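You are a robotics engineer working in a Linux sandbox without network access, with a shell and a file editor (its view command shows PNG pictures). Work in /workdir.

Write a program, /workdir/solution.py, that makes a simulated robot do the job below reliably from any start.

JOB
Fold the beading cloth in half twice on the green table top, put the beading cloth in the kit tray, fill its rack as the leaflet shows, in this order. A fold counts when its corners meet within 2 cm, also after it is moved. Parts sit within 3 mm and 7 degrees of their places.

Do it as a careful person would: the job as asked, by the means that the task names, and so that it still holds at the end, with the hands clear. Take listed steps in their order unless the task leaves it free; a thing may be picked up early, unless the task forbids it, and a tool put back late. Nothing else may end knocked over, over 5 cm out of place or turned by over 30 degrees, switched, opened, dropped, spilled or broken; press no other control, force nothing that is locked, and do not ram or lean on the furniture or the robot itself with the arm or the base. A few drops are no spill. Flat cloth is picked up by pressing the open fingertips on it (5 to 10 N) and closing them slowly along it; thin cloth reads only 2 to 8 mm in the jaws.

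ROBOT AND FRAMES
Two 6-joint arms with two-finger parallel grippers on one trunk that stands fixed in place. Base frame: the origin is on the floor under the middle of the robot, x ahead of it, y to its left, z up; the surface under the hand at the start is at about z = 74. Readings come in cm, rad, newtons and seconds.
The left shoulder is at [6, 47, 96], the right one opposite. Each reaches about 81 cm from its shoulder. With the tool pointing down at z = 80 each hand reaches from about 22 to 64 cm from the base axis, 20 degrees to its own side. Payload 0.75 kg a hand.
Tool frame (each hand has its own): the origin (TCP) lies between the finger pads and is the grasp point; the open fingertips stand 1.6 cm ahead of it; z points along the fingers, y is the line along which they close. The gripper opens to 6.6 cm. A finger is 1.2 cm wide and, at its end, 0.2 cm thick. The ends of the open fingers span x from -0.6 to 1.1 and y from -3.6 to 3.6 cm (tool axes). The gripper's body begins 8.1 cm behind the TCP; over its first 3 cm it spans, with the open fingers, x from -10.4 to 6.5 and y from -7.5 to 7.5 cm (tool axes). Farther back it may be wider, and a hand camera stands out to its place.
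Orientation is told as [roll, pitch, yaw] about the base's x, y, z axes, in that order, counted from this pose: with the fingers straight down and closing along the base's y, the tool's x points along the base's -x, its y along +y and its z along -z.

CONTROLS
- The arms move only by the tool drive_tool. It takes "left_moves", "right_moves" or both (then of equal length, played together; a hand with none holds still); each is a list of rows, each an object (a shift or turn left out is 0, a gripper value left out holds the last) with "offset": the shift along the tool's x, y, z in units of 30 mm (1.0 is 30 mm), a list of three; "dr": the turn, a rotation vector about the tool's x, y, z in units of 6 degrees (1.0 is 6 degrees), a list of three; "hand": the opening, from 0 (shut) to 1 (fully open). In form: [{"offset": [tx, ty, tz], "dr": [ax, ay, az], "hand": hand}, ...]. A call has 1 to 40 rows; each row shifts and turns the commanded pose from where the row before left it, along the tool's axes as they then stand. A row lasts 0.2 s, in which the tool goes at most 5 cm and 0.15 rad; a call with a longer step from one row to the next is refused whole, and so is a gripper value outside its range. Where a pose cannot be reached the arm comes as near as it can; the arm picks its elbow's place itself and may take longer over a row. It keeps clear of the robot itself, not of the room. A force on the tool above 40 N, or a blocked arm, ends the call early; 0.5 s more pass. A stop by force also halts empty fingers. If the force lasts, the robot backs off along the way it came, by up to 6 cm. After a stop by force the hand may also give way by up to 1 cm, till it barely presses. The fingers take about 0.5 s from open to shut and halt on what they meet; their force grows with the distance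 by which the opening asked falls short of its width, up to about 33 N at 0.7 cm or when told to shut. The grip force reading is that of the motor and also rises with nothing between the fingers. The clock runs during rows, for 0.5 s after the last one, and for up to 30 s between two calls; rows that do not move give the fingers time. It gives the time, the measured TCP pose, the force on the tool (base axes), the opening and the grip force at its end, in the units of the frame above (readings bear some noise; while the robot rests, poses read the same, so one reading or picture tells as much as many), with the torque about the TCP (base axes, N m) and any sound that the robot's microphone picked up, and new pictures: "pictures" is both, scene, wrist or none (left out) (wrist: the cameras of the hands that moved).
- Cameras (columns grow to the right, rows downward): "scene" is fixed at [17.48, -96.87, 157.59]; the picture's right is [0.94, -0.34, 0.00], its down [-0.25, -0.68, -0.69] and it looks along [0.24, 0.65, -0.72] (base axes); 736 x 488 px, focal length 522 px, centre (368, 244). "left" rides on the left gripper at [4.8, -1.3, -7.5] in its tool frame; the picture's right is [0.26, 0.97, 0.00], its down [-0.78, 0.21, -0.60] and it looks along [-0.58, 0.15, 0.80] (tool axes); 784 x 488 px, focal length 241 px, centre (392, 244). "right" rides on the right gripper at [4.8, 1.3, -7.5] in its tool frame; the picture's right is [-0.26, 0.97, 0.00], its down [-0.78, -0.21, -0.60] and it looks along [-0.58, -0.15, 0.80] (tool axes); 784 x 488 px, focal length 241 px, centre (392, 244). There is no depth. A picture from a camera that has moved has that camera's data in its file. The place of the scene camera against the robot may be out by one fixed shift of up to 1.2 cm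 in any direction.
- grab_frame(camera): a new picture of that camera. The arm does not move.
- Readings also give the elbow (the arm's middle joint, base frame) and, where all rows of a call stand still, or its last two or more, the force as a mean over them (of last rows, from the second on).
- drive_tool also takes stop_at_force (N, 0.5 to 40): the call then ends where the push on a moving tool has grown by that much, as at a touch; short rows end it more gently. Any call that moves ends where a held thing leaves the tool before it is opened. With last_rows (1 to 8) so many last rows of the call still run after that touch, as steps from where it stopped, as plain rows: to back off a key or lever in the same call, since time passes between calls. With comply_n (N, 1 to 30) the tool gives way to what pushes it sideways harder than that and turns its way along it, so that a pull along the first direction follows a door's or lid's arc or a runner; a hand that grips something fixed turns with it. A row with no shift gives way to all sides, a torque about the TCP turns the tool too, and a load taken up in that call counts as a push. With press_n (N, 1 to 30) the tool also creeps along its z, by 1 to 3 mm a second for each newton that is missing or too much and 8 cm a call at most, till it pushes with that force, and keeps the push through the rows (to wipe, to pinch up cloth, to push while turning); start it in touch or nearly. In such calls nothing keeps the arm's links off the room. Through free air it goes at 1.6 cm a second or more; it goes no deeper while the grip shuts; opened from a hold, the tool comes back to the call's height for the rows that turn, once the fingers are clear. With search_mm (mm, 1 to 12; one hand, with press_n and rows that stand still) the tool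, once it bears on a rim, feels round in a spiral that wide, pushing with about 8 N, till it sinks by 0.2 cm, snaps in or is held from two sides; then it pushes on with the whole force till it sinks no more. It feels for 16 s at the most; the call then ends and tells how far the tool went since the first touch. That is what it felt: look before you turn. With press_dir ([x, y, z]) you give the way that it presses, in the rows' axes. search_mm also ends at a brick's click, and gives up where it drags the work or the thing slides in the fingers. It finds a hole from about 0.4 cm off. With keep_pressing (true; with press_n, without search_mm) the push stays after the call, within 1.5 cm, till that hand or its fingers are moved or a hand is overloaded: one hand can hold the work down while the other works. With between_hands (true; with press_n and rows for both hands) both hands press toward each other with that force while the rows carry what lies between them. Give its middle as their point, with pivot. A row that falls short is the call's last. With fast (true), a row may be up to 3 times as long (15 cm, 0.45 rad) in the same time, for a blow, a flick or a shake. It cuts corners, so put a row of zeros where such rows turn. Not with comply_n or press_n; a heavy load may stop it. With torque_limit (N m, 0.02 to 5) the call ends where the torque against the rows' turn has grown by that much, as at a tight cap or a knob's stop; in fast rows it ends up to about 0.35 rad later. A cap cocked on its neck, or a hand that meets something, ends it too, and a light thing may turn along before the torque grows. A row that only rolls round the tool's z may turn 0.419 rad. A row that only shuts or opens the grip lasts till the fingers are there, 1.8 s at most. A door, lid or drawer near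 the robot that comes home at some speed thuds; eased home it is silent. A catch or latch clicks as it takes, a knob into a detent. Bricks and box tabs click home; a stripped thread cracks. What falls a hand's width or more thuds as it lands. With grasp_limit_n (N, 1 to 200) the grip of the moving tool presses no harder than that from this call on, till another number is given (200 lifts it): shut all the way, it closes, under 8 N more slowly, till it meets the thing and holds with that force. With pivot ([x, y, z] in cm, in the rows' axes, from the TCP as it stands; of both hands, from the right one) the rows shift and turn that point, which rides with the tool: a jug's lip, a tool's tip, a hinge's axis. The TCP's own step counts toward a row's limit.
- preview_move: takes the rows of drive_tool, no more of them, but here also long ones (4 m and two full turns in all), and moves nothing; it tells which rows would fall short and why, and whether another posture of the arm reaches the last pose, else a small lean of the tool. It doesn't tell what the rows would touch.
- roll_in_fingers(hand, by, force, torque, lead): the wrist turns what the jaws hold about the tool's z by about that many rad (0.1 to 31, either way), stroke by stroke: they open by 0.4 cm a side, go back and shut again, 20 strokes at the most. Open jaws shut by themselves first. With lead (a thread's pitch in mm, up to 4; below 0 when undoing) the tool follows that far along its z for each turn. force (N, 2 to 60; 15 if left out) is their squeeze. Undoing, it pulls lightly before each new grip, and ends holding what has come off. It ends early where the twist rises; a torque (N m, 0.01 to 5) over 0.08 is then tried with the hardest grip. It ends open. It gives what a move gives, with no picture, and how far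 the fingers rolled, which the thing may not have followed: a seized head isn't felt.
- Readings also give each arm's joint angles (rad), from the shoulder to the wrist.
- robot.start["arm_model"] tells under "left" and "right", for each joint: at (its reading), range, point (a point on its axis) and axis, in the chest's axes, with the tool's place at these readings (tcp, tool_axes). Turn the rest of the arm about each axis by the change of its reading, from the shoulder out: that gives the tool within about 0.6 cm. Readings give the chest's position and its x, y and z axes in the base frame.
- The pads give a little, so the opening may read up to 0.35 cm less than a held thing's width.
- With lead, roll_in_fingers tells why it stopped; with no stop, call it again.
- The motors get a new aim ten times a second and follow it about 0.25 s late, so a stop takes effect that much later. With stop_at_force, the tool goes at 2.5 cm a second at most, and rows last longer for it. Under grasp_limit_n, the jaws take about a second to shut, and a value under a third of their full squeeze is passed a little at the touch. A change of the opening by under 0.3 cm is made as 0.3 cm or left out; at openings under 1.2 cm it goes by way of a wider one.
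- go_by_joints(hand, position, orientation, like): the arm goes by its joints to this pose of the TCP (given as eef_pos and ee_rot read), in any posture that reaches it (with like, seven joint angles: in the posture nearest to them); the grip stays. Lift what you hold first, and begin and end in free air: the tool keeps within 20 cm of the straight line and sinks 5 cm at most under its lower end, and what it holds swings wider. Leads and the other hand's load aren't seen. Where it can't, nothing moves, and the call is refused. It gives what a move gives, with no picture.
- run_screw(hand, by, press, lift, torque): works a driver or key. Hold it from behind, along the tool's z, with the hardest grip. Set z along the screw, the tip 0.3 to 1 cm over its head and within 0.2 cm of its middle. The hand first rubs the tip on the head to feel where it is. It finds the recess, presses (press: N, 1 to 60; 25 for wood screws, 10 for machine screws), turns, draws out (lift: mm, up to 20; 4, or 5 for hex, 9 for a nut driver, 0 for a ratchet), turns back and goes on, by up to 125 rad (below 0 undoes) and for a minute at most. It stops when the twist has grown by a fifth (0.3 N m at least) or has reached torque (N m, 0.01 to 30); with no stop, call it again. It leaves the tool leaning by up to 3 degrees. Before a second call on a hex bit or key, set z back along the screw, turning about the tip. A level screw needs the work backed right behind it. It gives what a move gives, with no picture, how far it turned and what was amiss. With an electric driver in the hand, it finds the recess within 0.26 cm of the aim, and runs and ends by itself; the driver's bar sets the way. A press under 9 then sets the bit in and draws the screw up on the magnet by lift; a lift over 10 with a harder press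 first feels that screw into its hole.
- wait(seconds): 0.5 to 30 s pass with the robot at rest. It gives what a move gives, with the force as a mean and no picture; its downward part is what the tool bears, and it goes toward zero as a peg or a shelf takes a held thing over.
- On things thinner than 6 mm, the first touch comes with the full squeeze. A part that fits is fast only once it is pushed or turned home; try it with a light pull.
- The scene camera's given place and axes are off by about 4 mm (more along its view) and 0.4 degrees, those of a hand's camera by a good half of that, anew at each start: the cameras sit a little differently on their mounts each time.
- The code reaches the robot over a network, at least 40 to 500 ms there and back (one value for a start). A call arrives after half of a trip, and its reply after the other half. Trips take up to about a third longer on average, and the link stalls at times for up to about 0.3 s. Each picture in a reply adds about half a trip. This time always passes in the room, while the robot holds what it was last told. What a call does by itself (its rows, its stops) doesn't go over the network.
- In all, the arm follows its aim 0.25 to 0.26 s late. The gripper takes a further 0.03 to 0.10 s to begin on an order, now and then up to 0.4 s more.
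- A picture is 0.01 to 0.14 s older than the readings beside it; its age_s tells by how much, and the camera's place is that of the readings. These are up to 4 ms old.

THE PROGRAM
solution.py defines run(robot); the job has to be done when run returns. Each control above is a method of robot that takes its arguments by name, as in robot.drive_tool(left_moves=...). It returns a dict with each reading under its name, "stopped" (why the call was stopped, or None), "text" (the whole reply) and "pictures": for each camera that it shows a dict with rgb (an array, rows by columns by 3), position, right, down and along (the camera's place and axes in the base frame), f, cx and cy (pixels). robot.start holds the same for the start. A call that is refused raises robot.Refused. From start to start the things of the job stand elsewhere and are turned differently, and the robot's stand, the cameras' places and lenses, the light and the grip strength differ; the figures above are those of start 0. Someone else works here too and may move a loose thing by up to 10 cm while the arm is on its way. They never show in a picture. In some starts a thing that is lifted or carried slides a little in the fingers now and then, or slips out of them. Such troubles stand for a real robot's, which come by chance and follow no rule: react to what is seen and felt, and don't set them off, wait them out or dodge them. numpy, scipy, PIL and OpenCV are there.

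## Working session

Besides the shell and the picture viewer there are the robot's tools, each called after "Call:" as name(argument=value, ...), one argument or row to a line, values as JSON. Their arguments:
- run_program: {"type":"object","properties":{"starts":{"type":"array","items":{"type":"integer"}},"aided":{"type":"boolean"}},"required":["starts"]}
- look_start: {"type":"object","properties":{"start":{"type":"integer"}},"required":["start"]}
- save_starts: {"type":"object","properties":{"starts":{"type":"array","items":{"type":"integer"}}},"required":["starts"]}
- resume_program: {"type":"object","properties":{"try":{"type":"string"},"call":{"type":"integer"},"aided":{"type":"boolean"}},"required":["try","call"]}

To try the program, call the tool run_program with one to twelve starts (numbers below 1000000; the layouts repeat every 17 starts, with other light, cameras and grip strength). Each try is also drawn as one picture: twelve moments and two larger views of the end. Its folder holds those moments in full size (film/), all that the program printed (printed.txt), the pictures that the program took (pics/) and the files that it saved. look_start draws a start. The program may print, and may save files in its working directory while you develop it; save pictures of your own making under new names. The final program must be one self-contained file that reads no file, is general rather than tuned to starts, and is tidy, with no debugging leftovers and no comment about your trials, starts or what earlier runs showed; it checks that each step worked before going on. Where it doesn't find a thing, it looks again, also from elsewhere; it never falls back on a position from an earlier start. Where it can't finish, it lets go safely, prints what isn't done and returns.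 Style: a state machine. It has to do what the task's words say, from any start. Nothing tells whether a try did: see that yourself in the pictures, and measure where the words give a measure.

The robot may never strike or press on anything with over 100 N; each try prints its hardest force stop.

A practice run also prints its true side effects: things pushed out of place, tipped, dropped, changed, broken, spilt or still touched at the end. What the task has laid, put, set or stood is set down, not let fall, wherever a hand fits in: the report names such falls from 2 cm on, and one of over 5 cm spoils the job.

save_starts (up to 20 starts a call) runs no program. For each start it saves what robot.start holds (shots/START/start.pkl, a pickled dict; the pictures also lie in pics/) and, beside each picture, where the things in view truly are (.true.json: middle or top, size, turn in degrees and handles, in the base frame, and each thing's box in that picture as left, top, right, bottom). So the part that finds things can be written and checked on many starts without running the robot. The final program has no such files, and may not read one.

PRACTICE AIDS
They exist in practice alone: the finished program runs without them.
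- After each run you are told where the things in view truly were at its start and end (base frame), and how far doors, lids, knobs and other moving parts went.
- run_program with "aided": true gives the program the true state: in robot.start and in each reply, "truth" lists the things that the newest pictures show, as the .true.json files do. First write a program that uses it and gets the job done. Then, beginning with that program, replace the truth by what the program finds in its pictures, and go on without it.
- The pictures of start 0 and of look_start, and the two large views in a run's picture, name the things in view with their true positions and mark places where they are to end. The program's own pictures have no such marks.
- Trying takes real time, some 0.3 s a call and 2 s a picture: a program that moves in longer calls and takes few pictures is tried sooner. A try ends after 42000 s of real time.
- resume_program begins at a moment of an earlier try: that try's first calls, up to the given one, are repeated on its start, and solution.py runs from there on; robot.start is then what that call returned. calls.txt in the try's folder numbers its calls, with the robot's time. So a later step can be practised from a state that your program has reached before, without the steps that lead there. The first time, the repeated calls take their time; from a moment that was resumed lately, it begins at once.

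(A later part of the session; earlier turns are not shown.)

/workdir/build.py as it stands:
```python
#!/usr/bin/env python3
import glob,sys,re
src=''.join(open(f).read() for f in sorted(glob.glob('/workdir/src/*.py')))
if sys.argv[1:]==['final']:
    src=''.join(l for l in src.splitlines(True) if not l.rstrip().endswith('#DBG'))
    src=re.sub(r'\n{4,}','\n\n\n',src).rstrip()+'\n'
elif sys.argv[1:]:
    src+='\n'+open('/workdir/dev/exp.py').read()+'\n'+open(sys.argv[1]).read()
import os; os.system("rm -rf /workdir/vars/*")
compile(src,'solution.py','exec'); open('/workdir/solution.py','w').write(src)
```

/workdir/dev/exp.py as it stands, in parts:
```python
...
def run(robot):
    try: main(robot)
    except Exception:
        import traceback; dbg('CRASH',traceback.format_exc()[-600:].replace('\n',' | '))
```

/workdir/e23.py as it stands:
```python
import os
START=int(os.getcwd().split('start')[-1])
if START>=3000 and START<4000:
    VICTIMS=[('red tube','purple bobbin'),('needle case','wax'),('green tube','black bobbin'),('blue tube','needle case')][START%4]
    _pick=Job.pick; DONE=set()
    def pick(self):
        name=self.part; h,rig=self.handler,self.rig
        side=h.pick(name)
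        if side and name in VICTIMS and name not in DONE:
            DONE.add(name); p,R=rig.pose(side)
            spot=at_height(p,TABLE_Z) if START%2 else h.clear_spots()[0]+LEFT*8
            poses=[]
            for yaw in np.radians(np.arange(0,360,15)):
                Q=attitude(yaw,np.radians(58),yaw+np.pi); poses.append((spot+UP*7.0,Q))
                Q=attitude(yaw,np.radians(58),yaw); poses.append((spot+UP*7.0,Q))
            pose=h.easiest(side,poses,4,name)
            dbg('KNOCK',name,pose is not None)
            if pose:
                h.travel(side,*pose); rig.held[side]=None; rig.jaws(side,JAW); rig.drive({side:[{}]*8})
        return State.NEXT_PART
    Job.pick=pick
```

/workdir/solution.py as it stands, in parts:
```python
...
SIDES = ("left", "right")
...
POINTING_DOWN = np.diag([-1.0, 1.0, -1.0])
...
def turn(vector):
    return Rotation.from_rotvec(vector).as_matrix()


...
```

Call:
run_program(
  starts=[103,112,115,102,110,111,2032,2021,3000,3001,3002,3003],
  aided=true,
)

```text
start 103: the program ran to its end; ended at 0 s after 0 calls; force stops 0; side effects: none; picture: runs/034_start103/film.png
truly, at the start (base frame, cm): beading cloth middle [43.1, -0.8, 74.1], its own corners [[25.3, 14.8, 74.1], [27.6, -17.5, 74.1], [59.9, -15.7, 74.1], [57.5, 16.5, 74.1]], 100% lying open; green table top top [54.5, -2.0, 74.0], turned -90.0 degrees; kit tray top [50.0, -35.5, 74.5], turned -90.0 degrees; sample tube middle [45.4, 28.0, 77.2], turned -21.0 degrees; sample tube middle [46.6, 37.7, 77.2], turned -137.0 degrees; sample tube middle [60.1, 34.9, 77.2], turned 57.0 degrees; needle case middle [29.8, 27.4, 77.2], turned -75.0 degrees; thread bobbin middle [39.8, 34.6, 75.1], turned -140.0 degrees; thread bobbin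 middle [30.2, 40.5, 75.1], turned 169.0 degrees; beeswax cake middle [35.4, 22.7, 75.7], turned -44.0 degrees; kit tray middle [46.0, -35.5, 77.5], turned -90.0 degrees
truly, at the end (base frame, cm): beading cloth middle [43.1, -0.8, 74.1], its own corners [[25.3, 14.8, 74.1], [27.6, -17.5, 74.1], [59.9, -15.7, 74.1], [57.5, 16.5, 74.1]], 100% lying open; green table top top [54.5, -2.0, 74.0], turned -90.0 degrees; kit tray top [50.0, -35.5, 74.5], turned -90.0 degrees; sample tube middle [45.4, 28.0, 77.2], turned -21.0 degrees; sample tube middle [46.6, 37.7, 77.2], turned -137.0 degrees; sample tube middle [60.1, 34.9, 77.2], turned 57.0 degrees; needle case middle [29.8, 27.4, 77.2], turned -75.0 degrees; thread bobbin middle [39.8, 34.6, 75.1], turned -140.0 degrees; thread bobbin middle [30.2, 40.5, 75.1], turned 169.0 degrees; beeswax cake middle [35.4, 22.7, 75.7], turned -44.0 degrees; kit tray middle [46.0, -35.5, 77.5], turned -90.0 degrees

start 112: the program ran to its end; ended at 0 s after 0 calls; force stops 0; side effects: none; picture: runs/034_start112/film.png
truly, at the start (base frame, cm): beading cloth middle [51.6, 9.9, 74.1], its own corners [[33.6, 25.4, 74.1], [36.2, -6.9, 74.1], [68.5, -4.9, 74.1], [65.9, 27.3, 74.1]], 100% lying open; green table top top [59.5, 8.0, 74.0], turned -90.0 degrees; kit tray top [55.0, -25.5, 74.5], turned -90.0 degrees; sample tube middle [44.2, 35.5, 77.2], turned 123.0 degrees; sample tube middle [41.8, 28.5, 77.2], turned 164.0 degrees; sample tube middle [56.7, 31.7, 77.2], turned -134.0 degrees; needle case middle [33.1, 35.3, 77.2], turned -56.0 degrees; thread bobbin middle [35.2, 27.9, 75.1], turned 140.0 degrees; thread bobbin middle [59.7, 55.6, 75.1], turned 47.0 degrees; beeswax cake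 middle [36.7, 45.4, 75.7], turned -88.0 degrees; kit tray middle [51.0, -25.5, 77.5], turned -90.0 degrees
truly, at the end (base frame, cm): beading cloth middle [51.6, 9.9, 74.1], its own corners [[33.6, 25.4, 74.1], [36.2, -6.9, 74.1], [68.5, -4.9, 74.1], [65.9, 27.3, 74.1]], 100% lying open; green table top top [59.5, 8.0, 74.0], turned -90.0 degrees; kit tray top [55.0, -25.5, 74.5], turned -90.0 degrees; sample tube middle [44.2, 35.5, 77.2], turned 123.0 degrees; sample tube middle [41.8, 28.5, 77.2], turned 164.0 degrees; sample tube middle [56.7, 31.7, 77.2], turned -134.0 degrees; needle case middle [33.1, 35.3, 77.2], turned -56.0 degrees; thread bobbin middle [35.2, 27.9, 75.1], turned 140.0 degrees; thread bobbin middle [59.7, 55.6, 75.1], turned 47.0 degrees; beeswax cake middle [36.7, 45.4, 75.7], turned -88.0 degrees; kit tray middle [51.0, -25.5, 77.5], turned -90.0 degrees

start 115: the program ran to its end; ended at 0 s after 0 calls; force stops 0; side effects: none; picture: runs/034_start115/film.png
truly, at the start (base frame, cm): beading cloth middle [46.6, 9.9, 74.1], its own corners [[28.6, 25.4, 74.1], [31.2, -6.9, 74.1], [63.5, -4.9, 74.1], [60.9, 27.3, 74.1]], 100% lying open; green table top top [54.5, 8.0, 74.0], turned -90.0 degrees; kit tray top [50.0, -25.5, 74.5], turned -90.0 degrees; sample tube middle [63.4, 32.3, 77.2], turned -65.0 degrees; sample tube middle [36.7, 34.4, 77.2], turned 143.0 degrees; sample tube middle [28.7, 40.2, 77.2], turned -104.0 degrees; needle case middle [35.3, 43.7, 77.2], turned -66.0 degrees; thread bobbin middle [43.2, 38.9, 75.1], turned -78.0 degrees; thread bobbin middle [30.2, 34.4, 75.1], turned 158.0 degrees; beeswax cake middle [59.2, 39.1, 75.7], turned -39.0 degrees; kit tray middle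 [46.0, -25.5, 77.5], turned -90.0 degrees
truly, at the end (base frame, cm): beading cloth middle [46.6, 9.9, 74.1], its own corners [[28.6, 25.4, 74.1], [31.2, -6.9, 74.1], [63.5, -4.9, 74.1], [60.9, 27.3, 74.1]], 100% lying open; green table top top [54.5, 8.0, 74.0], turned -90.0 degrees; kit tray top [50.0, -25.5, 74.5], turned -90.0 degrees; sample tube middle [63.4, 32.3, 77.2], turned -65.0 degrees; sample tube middle [36.7, 34.4, 77.2], turned 143.0 degrees; sample tube middle [28.7, 40.2, 77.2], turned -104.0 degrees; needle case middle [35.3, 43.7, 77.2], turned -66.0 degrees; thread bobbin middle [43.2, 38.9, 75.1], turned -78.0 degrees; thread bobbin middle [30.2, 34.4, 75.1], turned 158.0 degrees; beeswax cake middle [59.2, 39.1, 75.7], turned -39.0 degrees; kit tray middle [46.0, -25.5, 77.5], turned -90.0 degrees

start 102: the program ran to its end; ended at 0 s after 0 calls; force stops 0; side effects: none; picture: runs/034_start102/film.png
truly, at the start (base frame, cm): beading cloth middle [44.0, -3.5, 74.1], its own corners [[25.8, 11.6, 74.1], [28.9, -20.6, 74.1], [61.1, -18.0, 74.1], [58.0, 14.2, 74.1]], 100% lying open; green table top top [54.5, -2.0, 74.0], turned -90.0 degrees; kit tray top [50.0, -35.5, 74.5], turned -90.0 degrees; sample tube middle [43.9, 29.5, 77.2], turned -24.0 degrees; sample tube middle [60.3, 28.6, 77.2], turned 61.0 degrees; sample tube middle [33.1, 22.4, 77.2], turned 148.0 degrees; needle case middle [43.4, 19.3, 77.2], turned -96.0 degrees; thread bobbin middle [27.0, 18.9, 75.1], turned 99.0 degrees; thread bobbin middle [48.9, 23.3, 75.1], turned 152.0 degrees; beeswax cake middle [55.8, 21.7, 75.7], turned -166.0 degrees; kit tray middle [46.0, -35.5, 77.5], turned -90.0 degrees
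truly, at the end (base frame, cm): beading cloth middle [44.0, -3.5, 74.1], its own corners [[25.8, 11.6, 74.1], [28.9, -20.6, 74.1], [61.1, -18.0, 74.1], [58.0, 14.2, 74.1]], 100% lying open; green table top top [54.5, -2.0, 74.0], turned -90.0 degrees; kit tray top [50.0, -35.5, 74.5], turned -90.0 degrees; sample tube middle [43.9, 29.5, 77.2], turned -24.0 degrees; sample tube middle [60.3, 28.6, 77.2], turned 61.0 degrees; sample tube middle [33.1, 22.4, 77.2], turned 148.0 degrees; needle case middle [43.4, 19.3, 77.2], turned -96.0 degrees; thread bobbin middle [27.0, 18.9, 75.1], turned 99.0 degrees; thread bobbin middle [48.9, 23.3, 75.1], turned 152.0 degrees; beeswax cake middle [55.8, 21.7, 75.7], turned -166.0 degrees; kit tray middle [46.0, -35.5, 77.5], turned -90.0 degrees

start 110: the program ran to its end; ended at 0 s after 0 calls; force stops 0; side effects: none; picture: runs/034_start110/film.png
truly, at the start (base frame, cm): beading cloth middle [44.5, -3.1, 74.1], its own corners [[25.3, 10.8, 74.1], [30.6, -21.1, 74.1], [62.6, -16.4, 74.1], [57.2, 15.5, 74.1]], 100% lying open; green table top top [54.5, -2.0, 74.0], turned -90.0 degrees; kit tray top [50.0, -35.5, 74.5], turned -90.0 degrees; sample tube middle [35.0, 50.1, 77.2], turned 29.0 degrees; sample tube middle [27.0, 29.7, 77.2], turned 101.0 degrees; sample tube middle [38.7, 22.6, 77.2], turned -30.0 degrees; needle case middle [44.3, 35.8, 77.2], turned -113.0 degrees; thread bobbin middle [44.5, 44.1, 75.1], turned -5.0 degrees; thread bobbin middle [32.0, 31.2, 75.1], turned 139.0 degrees; beeswax cake middle [37.8, 35.9, 75.7], turned -123.0 degrees
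truly, at the end (base frame, cm): beading cloth middle [44.5, -3.1, 74.1], its own corners [[25.3, 10.8, 74.1], [30.6, -21.1, 74.1], [62.6, -16.4, 74.1], [57.2, 15.5, 74.1]], 100% lying open; green table top top [54.5, -2.0, 74.0], turned -90.0 degrees; kit tray top [50.0, -35.5, 74.5], turned -90.0 degrees; sample tube middle [35.0, 50.1, 77.2], turned 29.0 degrees; sample tube middle [27.0, 29.7, 77.2], turned 101.0 degrees; sample tube middle [38.7, 22.6, 77.2], turned -30.0 degrees; needle case middle [44.3, 35.8, 77.2], turned -113.0 degrees; thread bobbin middle [44.5, 44.1, 75.1], turned -5.0 degrees; thread bobbin middle [32.0, 31.2, 75.1], turned 139.0 degrees; beeswax cake middle [37.8, 35.9, 75.7], turned -123.0 degrees

start 111: the program ran to its end; ended at 0 s after 0 calls; force stops 0; side effects: none; picture: runs/034_start111/film.png
truly, at the start (base frame, cm): beading cloth middle [45.6, -4.1, 74.1], its own corners [[28.5, 12.1, 74.1], [29.6, -20.2, 74.1], [61.9, -19.6, 74.1], [60.8, 12.6, 74.1]], 100% lying open; green table top top [54.5, -2.0, 74.0], turned -90.0 degrees; sample tube middle [45.8, 21.4, 77.2], turned 45.0 degrees; sample tube middle [60.5, 28.2, 77.2], turned -156.0 degrees; sample tube middle [44.8, 40.4, 77.2], turned -116.0 degrees; needle case middle [44.6, 35.2, 77.2], turned -120.0 degrees; thread bobbin middle [51.8, 51.7, 75.1], turned 119.0 degrees; thread bobbin middle [43.1, 28.7, 75.1], turned -154.0 degrees; beeswax cake middle [31.9, 41.1, 75.7], turned 45.0 degrees; kit tray middle [46.0, -35.5, 77.5], turned -90.0 degrees
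truly, at the end (base frame, cm): beading cloth middle [45.6, -4.1, 74.1], its own corners [[28.5, 12.1, 74.1], [29.6, -20.2, 74.1], [61.9, -19.6, 74.1], [60.8, 12.6, 74.1]], 100% lying open; green table top top [54.5, -2.0, 74.0], turned -90.0 degrees; sample tube middle [45.8, 21.4, 77.2], turned 45.0 degrees; sample tube middle [60.5, 28.2, 77.2], turned -156.0 degrees; sample tube middle [44.8, 40.4, 77.2], turned -116.0 degrees; needle case middle [44.6, 35.2, 77.2], turned -120.0 degrees; thread bobbin middle [51.8, 51.7, 75.1], turned 119.0 degrees; thread bobbin middle [43.1, 28.7, 75.1], turned -154.0 degrees; beeswax cake middle [31.9, 41.1, 75.7], turned 45.0 degrees; kit tray middle [46.0, -35.5, 77.5], turned -90.0 degrees

start 2032: the program ran to its end; ended at 0 s after 0 calls; force stops 0; side effects: none; picture: runs/034_start2032/film.png
truly, at the start (base frame, cm): beading cloth middle [45.6, -4.1, 74.1], its own corners [[28.5, 12.1, 74.1], [29.6, -20.2, 74.1], [61.9, -19.6, 74.1], [60.8, 12.6, 74.1]], 100% lying open; green table top top [54.5, -2.0, 74.0], turned -90.0 degrees; kit tray top [50.0, -35.5, 74.5], turned -90.0 degrees; sample tube middle [45.8, 21.4, 77.2], turned 45.0 degrees; sample tube middle [60.5, 28.2, 77.2], turned -156.0 degrees; sample tube middle [44.8, 40.4, 77.2], turned -116.0 degrees; needle case middle [44.6, 35.2, 77.2], turned -120.0 degrees; thread bobbin middle [51.8, 51.7, 75.1], turned 119.0 degrees; thread bobbin middle [43.1, 28.7, 75.1], turned -154.0 degrees; beeswax cake middle [31.9, 41.1, 75.7], turned 45.0 degrees; kit tray middle [46.0, -35.5, 77.5], turned -90.0 degrees
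truly, at the end (base frame, cm): beading cloth middle [45.6, -4.1, 74.1], its own corners [[28.5, 12.1, 74.1], [29.6, -20.2, 74.1], [61.9, -19.6, 74.1], [60.8, 12.6, 74.1]], 100% lying open; green table top top [54.5, -2.0, 74.0], turned -90.0 degrees; kit tray top [50.0, -35.5, 74.5], turned -90.0 degrees; sample tube middle [45.8, 21.4, 77.2], turned 45.0 degrees; sample tube middle [60.5, 28.2, 77.2], turned -156.0 degrees; sample tube middle [44.8, 40.4, 77.2], turned -116.0 degrees; needle case middle [44.6, 35.2, 77.2], turned -120.0 degrees; thread bobbin middle [51.8, 51.7, 75.1], turned 119.0 degrees; thread bobbin middle [43.1, 28.7, 75.1], turned -154.0 degrees; beeswax cake middle [31.9, 41.1, 75.7], turned 45.0 degrees; kit tray middle [46.0, -35.5, 77.5], turned -90.0 degrees

start 2021: the program ran to its end; ended at 0 s after 0 calls; force stops 0; side effects: none; picture: runs/034_start2021/film.png
truly, at the start (base frame, cm): beading cloth middle [46.3, -4.5, 74.1], its own corners [[27.9, 10.4, 74.1], [31.5, -21.8, 74.1], [63.7, -18.7, 74.1], [60.0, 13.4, 74.1]], 100% lying open; green table top top [54.5, -2.0, 74.0], turned -90.0 degrees; kit tray top [50.0, -35.5, 74.5], turned -90.0 degrees; sample tube middle [50.8, 26.3, 77.2], turned 79.0 degrees; sample tube middle [30.0, 39.1, 77.2], turned -110.0 degrees; sample tube middle [56.5, 24.2, 77.2], turned 105.0 degrees; needle case middle [45.8, 22.3, 77.2], turned -90.0 degrees; thread bobbin middle [49.6, 36.2, 75.1], turned -59.0 degrees; beeswax cake middle [39.6, 41.2, 75.7], turned 174.0 degrees
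truly, at the end (base frame, cm): beading cloth middle [46.3, -4.5, 74.1], its own corners [[27.9, 10.4, 74.1], [31.5, -21.8, 74.1], [63.7, -18.7, 74.1], [60.0, 13.4, 74.1]], 100% lying open; green table top top [54.5, -2.0, 74.0], turned -90.0 degrees; kit tray top [50.0, -35.5, 74.5], turned -90.0 degrees; sample tube middle [50.8, 26.3, 77.2], turned 79.0 degrees; sample tube middle [30.0, 39.1, 77.2], turned -110.0 degrees; sample tube middle [56.5, 24.2, 77.2], turned 105.0 degrees; needle case middle [45.8, 22.3, 77.2], turned -90.0 degrees; thread bobbin middle [49.6, 36.2, 75.1], turned -59.0 degrees; beeswax cake middle [39.6, 41.2, 75.7], turned 174.0 degrees

start 3000: the program ran to its end; ended at 0 s after 0 calls; force stops 0; side effects: none; picture: runs/034_start3000/film.png
truly, at the start (base frame, cm): beading cloth middle [44.5, -3.1, 74.1], its own corners [[25.3, 10.8, 74.1], [30.6, -21.1, 74.1], [62.6, -16.4, 74.1], [57.2, 15.5, 74.1]], 100% lying open; green table top top [54.5, -2.0, 74.0], turned -90.0 degrees; kit tray top [50.0, -35.5, 74.5], turned -90.0 degrees; sample tube middle [35.0, 50.1, 77.2], turned 29.0 degrees; sample tube middle [27.0, 29.7, 77.2], turned 101.0 degrees; sample tube middle [38.7, 22.6, 77.2], turned -30.0 degrees; needle case middle [44.3, 35.8, 77.2], turned -113.0 degrees; thread bobbin middle [44.5, 44.1, 75.1], turned -5.0 degrees; thread bobbin middle [32.0, 31.2, 75.1], turned 139.0 degrees; beeswax cake middle [37.8, 35.9, 75.7], turned -123.0 degrees; kit tray middle [46.0, -35.5, 77.5], turned -90.0 degrees
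truly, at the end (base frame, cm): beading cloth middle [44.5, -3.1, 74.1], its own corners [[25.3, 10.8, 74.1], [30.6, -21.1, 74.1], [62.6, -16.4, 74.1], [57.2, 15.5, 74.1]], 100% lying open; green table top top [54.5, -2.0, 74.0], turned -90.0 degrees; kit tray top [50.0, -35.5, 74.5], turned -90.0 degrees; sample tube middle [35.0, 50.1, 77.2], turned 29.0 degrees; sample tube middle [27.0, 29.7, 77.2], turned 101.0 degrees; sample tube middle [38.7, 22.6, 77.2], turned -30.0 degrees; needle case middle [44.3, 35.8, 77.2], turned -113.0 degrees; thread bobbin middle [44.5, 44.1, 75.1], turned -5.0 degrees; thread bobbin middle [32.0, 31.2, 75.1], turned 139.0 degrees; beeswax cake middle [37.8, 35.9, 75.7], turned -123.0 degrees; kit tray middle [46.0, -35.5, 77.5], turned -90.0 degrees

start 3001: the program ran to its end; ended at 0 s after 0 calls; force stops 0; side effects: none; picture: runs/034_start3001/film.png
truly, at the start (base frame, cm): beading cloth middle [45.6, -4.1, 74.1], its own corners [[28.5, 12.1, 74.1], [29.6, -20.2, 74.1], [61.9, -19.6, 74.1], [60.8, 12.6, 74.1]], 100% lying open; green table top top [54.5, -2.0, 74.0], turned -90.0 degrees; kit tray top [50.0, -35.5, 74.5], turned -90.0 degrees; sample tube middle [45.8, 21.4, 77.2], turned 45.0 degrees; sample tube middle [60.5, 28.2, 77.2], turned -156.0 degrees; sample tube middle [44.8, 40.4, 77.2], turned -116.0 degrees; needle case middle [44.6, 35.2, 77.2], turned -120.0 degrees; thread bobbin middle [51.8, 51.7, 75.1], turned 119.0 degrees; thread bobbin middle [43.1, 28.7, 75.1], turned -154.0 degrees; beeswax cake middle [31.9, 41.1, 75.7], turned 45.0 degrees
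truly, at the end (base frame, cm): beading cloth middle [45.6, -4.1, 74.1], its own corners [[28.5, 12.1, 74.1], [29.6, -20.2, 74.1], [61.9, -19.6, 74.1], [60.8, 12.6, 74.1]], 100% lying open; green table top top [54.5, -2.0, 74.0], turned -90.0 degrees; kit tray top [50.0, -35.5, 74.5], turned -90.0 degrees; sample tube middle [45.8, 21.4, 77.2], turned 45.0 degrees; sample tube middle [60.5, 28.2, 77.2], turned -156.0 degrees; sample tube middle [44.8, 40.4, 77.2], turned -116.0 degrees; needle case middle [44.6, 35.2, 77.2], turned -120.0 degrees; thread bobbin middle [51.8, 51.7, 75.1], turned 119.0 degrees; thread bobbin middle [43.1, 28.7, 75.1], turned -154.0 degrees; beeswax cake middle [31.9, 41.1, 75.7], turned 45.0 degrees

start 3002: the program ran to its end; ended at 0 s after 0 calls; force stops 0; side effects: none; picture: runs/034_start3002/film.png
truly, at the start (base frame, cm): beading cloth middle [51.6, 9.9, 74.1], its own corners [[33.6, 25.4, 74.1], [36.2, -6.9, 74.1], [68.5, -4.9, 74.1], [65.9, 27.3, 74.1]], 100% lying open; green table top top [59.5, 8.0, 74.0], turned -90.0 degrees; kit tray top [55.0, -25.5, 74.5], turned -90.0 degrees; sample tube middle [44.2, 35.5, 77.2], turned 123.0 degrees; sample tube middle [41.8, 28.5, 77.2], turned 164.0 degrees; sample tube middle [56.7, 31.7, 77.2], turned -134.0 degrees; needle case middle [33.1, 35.3, 77.2], turned -56.0 degrees; thread bobbin middle [35.2, 27.9, 75.1], turned 140.0 degrees; thread bobbin middle [59.7, 55.6, 75.1], turned 47.0 degrees; beeswax cake middle [36.7, 45.4, 75.7], turned -88.0 degrees; kit tray middle [51.0, -25.5, 77.5], turned -90.0 degrees
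truly, at the end (base frame, cm): beading cloth middle [51.6, 9.9, 74.1], its own corners [[33.6, 25.4, 74.1], [36.2, -6.9, 74.1], [68.5, -4.9, 74.1], [65.9, 27.3, 74.1]], 100% lying open; green table top top [59.5, 8.0, 74.0], turned -90.0 degrees; kit tray top [55.0, -25.5, 74.5], turned -90.0 degrees; sample tube middle [44.2, 35.5, 77.2], turned 123.0 degrees; sample tube middle [41.8, 28.5, 77.2], turned 164.0 degrees; sample tube middle [56.7, 31.7, 77.2], turned -134.0 degrees; needle case middle [33.1, 35.3, 77.2], turned -56.0 degrees; thread bobbin middle [35.2, 27.9, 75.1], turned 140.0 degrees; thread bobbin middle [59.7, 55.6, 75.1], turned 47.0 degrees; beeswax cake middle [36.7, 45.4, 75.7], turned -88.0 degrees; kit tray middle [51.0, -25.5, 77.5], turned -90.0 degrees

start 3003: the program ran to its end; ended at 0 s after 0 calls; force stops 0; side effects: none; picture: runs/034_start3003/film.png
truly, at the start (base frame, cm): beading cloth middle [49.6, 0.0, 74.1], its own corners [[32.2, 16.0, 74.1], [33.8, -16.3, 74.1], [66.1, -15.3, 74.1], [64.5, 16.9, 74.1]], 100% lying open; green table top top [59.5, -2.0, 74.0], turned -90.0 degrees; kit tray top [55.0, -35.5, 74.5], turned -90.0 degrees; sample tube middle [58.2, 32.4, 77.2], turned -90.0 degrees; sample tube middle [47.4, 26.0, 77.2], turned 60.0 degrees; sample tube middle [41.1, 42.5, 77.2], turned -151.0 degrees; needle case middle [42.4, 28.0, 77.2], turned -74.0 degrees; thread bobbin middle [36.5, 36.3, 75.1], turned 29.0 degrees; thread bobbin middle [63.4, 44.1, 75.1], turned 97.0 degrees; beeswax cake middle [38.1, 26.0, 75.7], turned -96.0 degrees; kit tray middle [51.0, -35.5, 77.5], turned -90.0 degrees
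truly, at the end (base frame, cm): beading cloth middle [49.6, 0.0, 74.1], its own corners [[32.2, 16.0, 74.1], [33.8, -16.3, 74.1], [66.1, -15.3, 74.1], [64.5, 16.9, 74.1]], 100% lying open; green table top top [59.5, -2.0, 74.0], turned -90.0 degrees; kit tray top [55.0, -35.5, 74.5], turned -90.0 degrees; sample tube middle [58.2, 32.4, 77.2], turned -90.0 degrees; sample tube middle [47.4, 26.0, 77.2], turned 60.0 degrees; sample tube middle [41.1, 42.5, 77.2], turned -151.0 degrees; needle case middle [42.4, 28.0, 77.2], turned -74.0 degrees; thread bobbin middle [36.5, 36.3, 75.1], turned 29.0 degrees; thread bobbin middle [63.4, 44.1, 75.1], turned 97.0 degrees; beeswax cake middle [38.1, 26.0, 75.7], turned -96.0 degrees; kit tray middle [51.0, -35.5, 77.5], turned -90.0 degrees
```

```bash
cd /workdir && tail -2 runs/034_start103/log.txt | cut -c1-200; sed -i "s#src+='\\\\n'+open('/workdir/dev/exp.py').read()+'\\\\n'+open#src+='\\\\n'+open#" build.py && grep -n "src+=" build.py && ./build.py e23.py && python3 lint.py && cat > smoke.py <<'E'
# replays a start's first reply for every call: catches crashes on the way into the job
import os,pickle,sys
os.makedirs('/tmp/smoke_start3000',exist_ok=True); os.chdir('/tmp/smoke_start3000'); os.system('rm -f *')
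exec(open('/workdir/solution.py').read())
class Fake:
    class Refused(Exception): pass
    def __init__(s): s.start=pickle.load(open('/workdir/shots/0/start.pkl','rb')); s.r=dict(s.start); s.n=0
    def drive_tool(s,**k):
        s.n+=1
        if s.n>14: raise SystemExit('smoke ok')
        s.r=dict(s.r)
        for side in SIDES:
            R=Rotation.from_euler('xyz',s.r[side+'_ee_rot']).as_matrix()@POINTING_DOWN; p=np.array(s.r[side+'_eef_pos'])
            for row in k.get(side+'_moves',[]): p,R=p+R@row.get('offset',(0,0,0))*3,R@turn(np.radians(row.get('dr',(0,0,0)))*6)
            s.r[side+'_eef_pos']=p.tolist(); s.r[side+'_ee_rot']=Rotation.from_matrix(R@POINTING_DOWN).as_euler('xyz').tolist()
        return s.r
try: run(Fake())
finally: os.system('grep -E "STATE|CRASH|SHORT" log.txt | cut -c1-400 | head -12')
E
OMP_NUM_THREADS=1 python3 smoke.py
```

```text
CRASH Traceback (most recent call last): |   File "solution.py", line 1899, in run |     try: main(robot) |          ^^^^ | NameError: name 'main' is not defined. Did you mean: 'min'? | 
8:    src+='\n'+open(sys.argv[1]).read()
no attr world __dict__ 782
unused ['fit', 'info', 'pairs', 'why']
long [306]
STATE CALIBRATE 
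STATE FIND_TRAY 
STATE FIND_TRAY 
STATE FIND_TRAY 
STATE FIND_TRAY 
STATE FIND_TRAY 
STATE FIND_TRAY 
STATE FIND_TRAY 
Stopping: the step 'find tray' keeps failing.
Not done: fold the cloth twice, put the cloth in the tray, put the red tube in the rack, put the green tube in the rack, put the blue tube in the rack, put the needle case in the rack, put the purple bobbin in the rack, put the black bobbin in the rack, put the wax in the rack.
```

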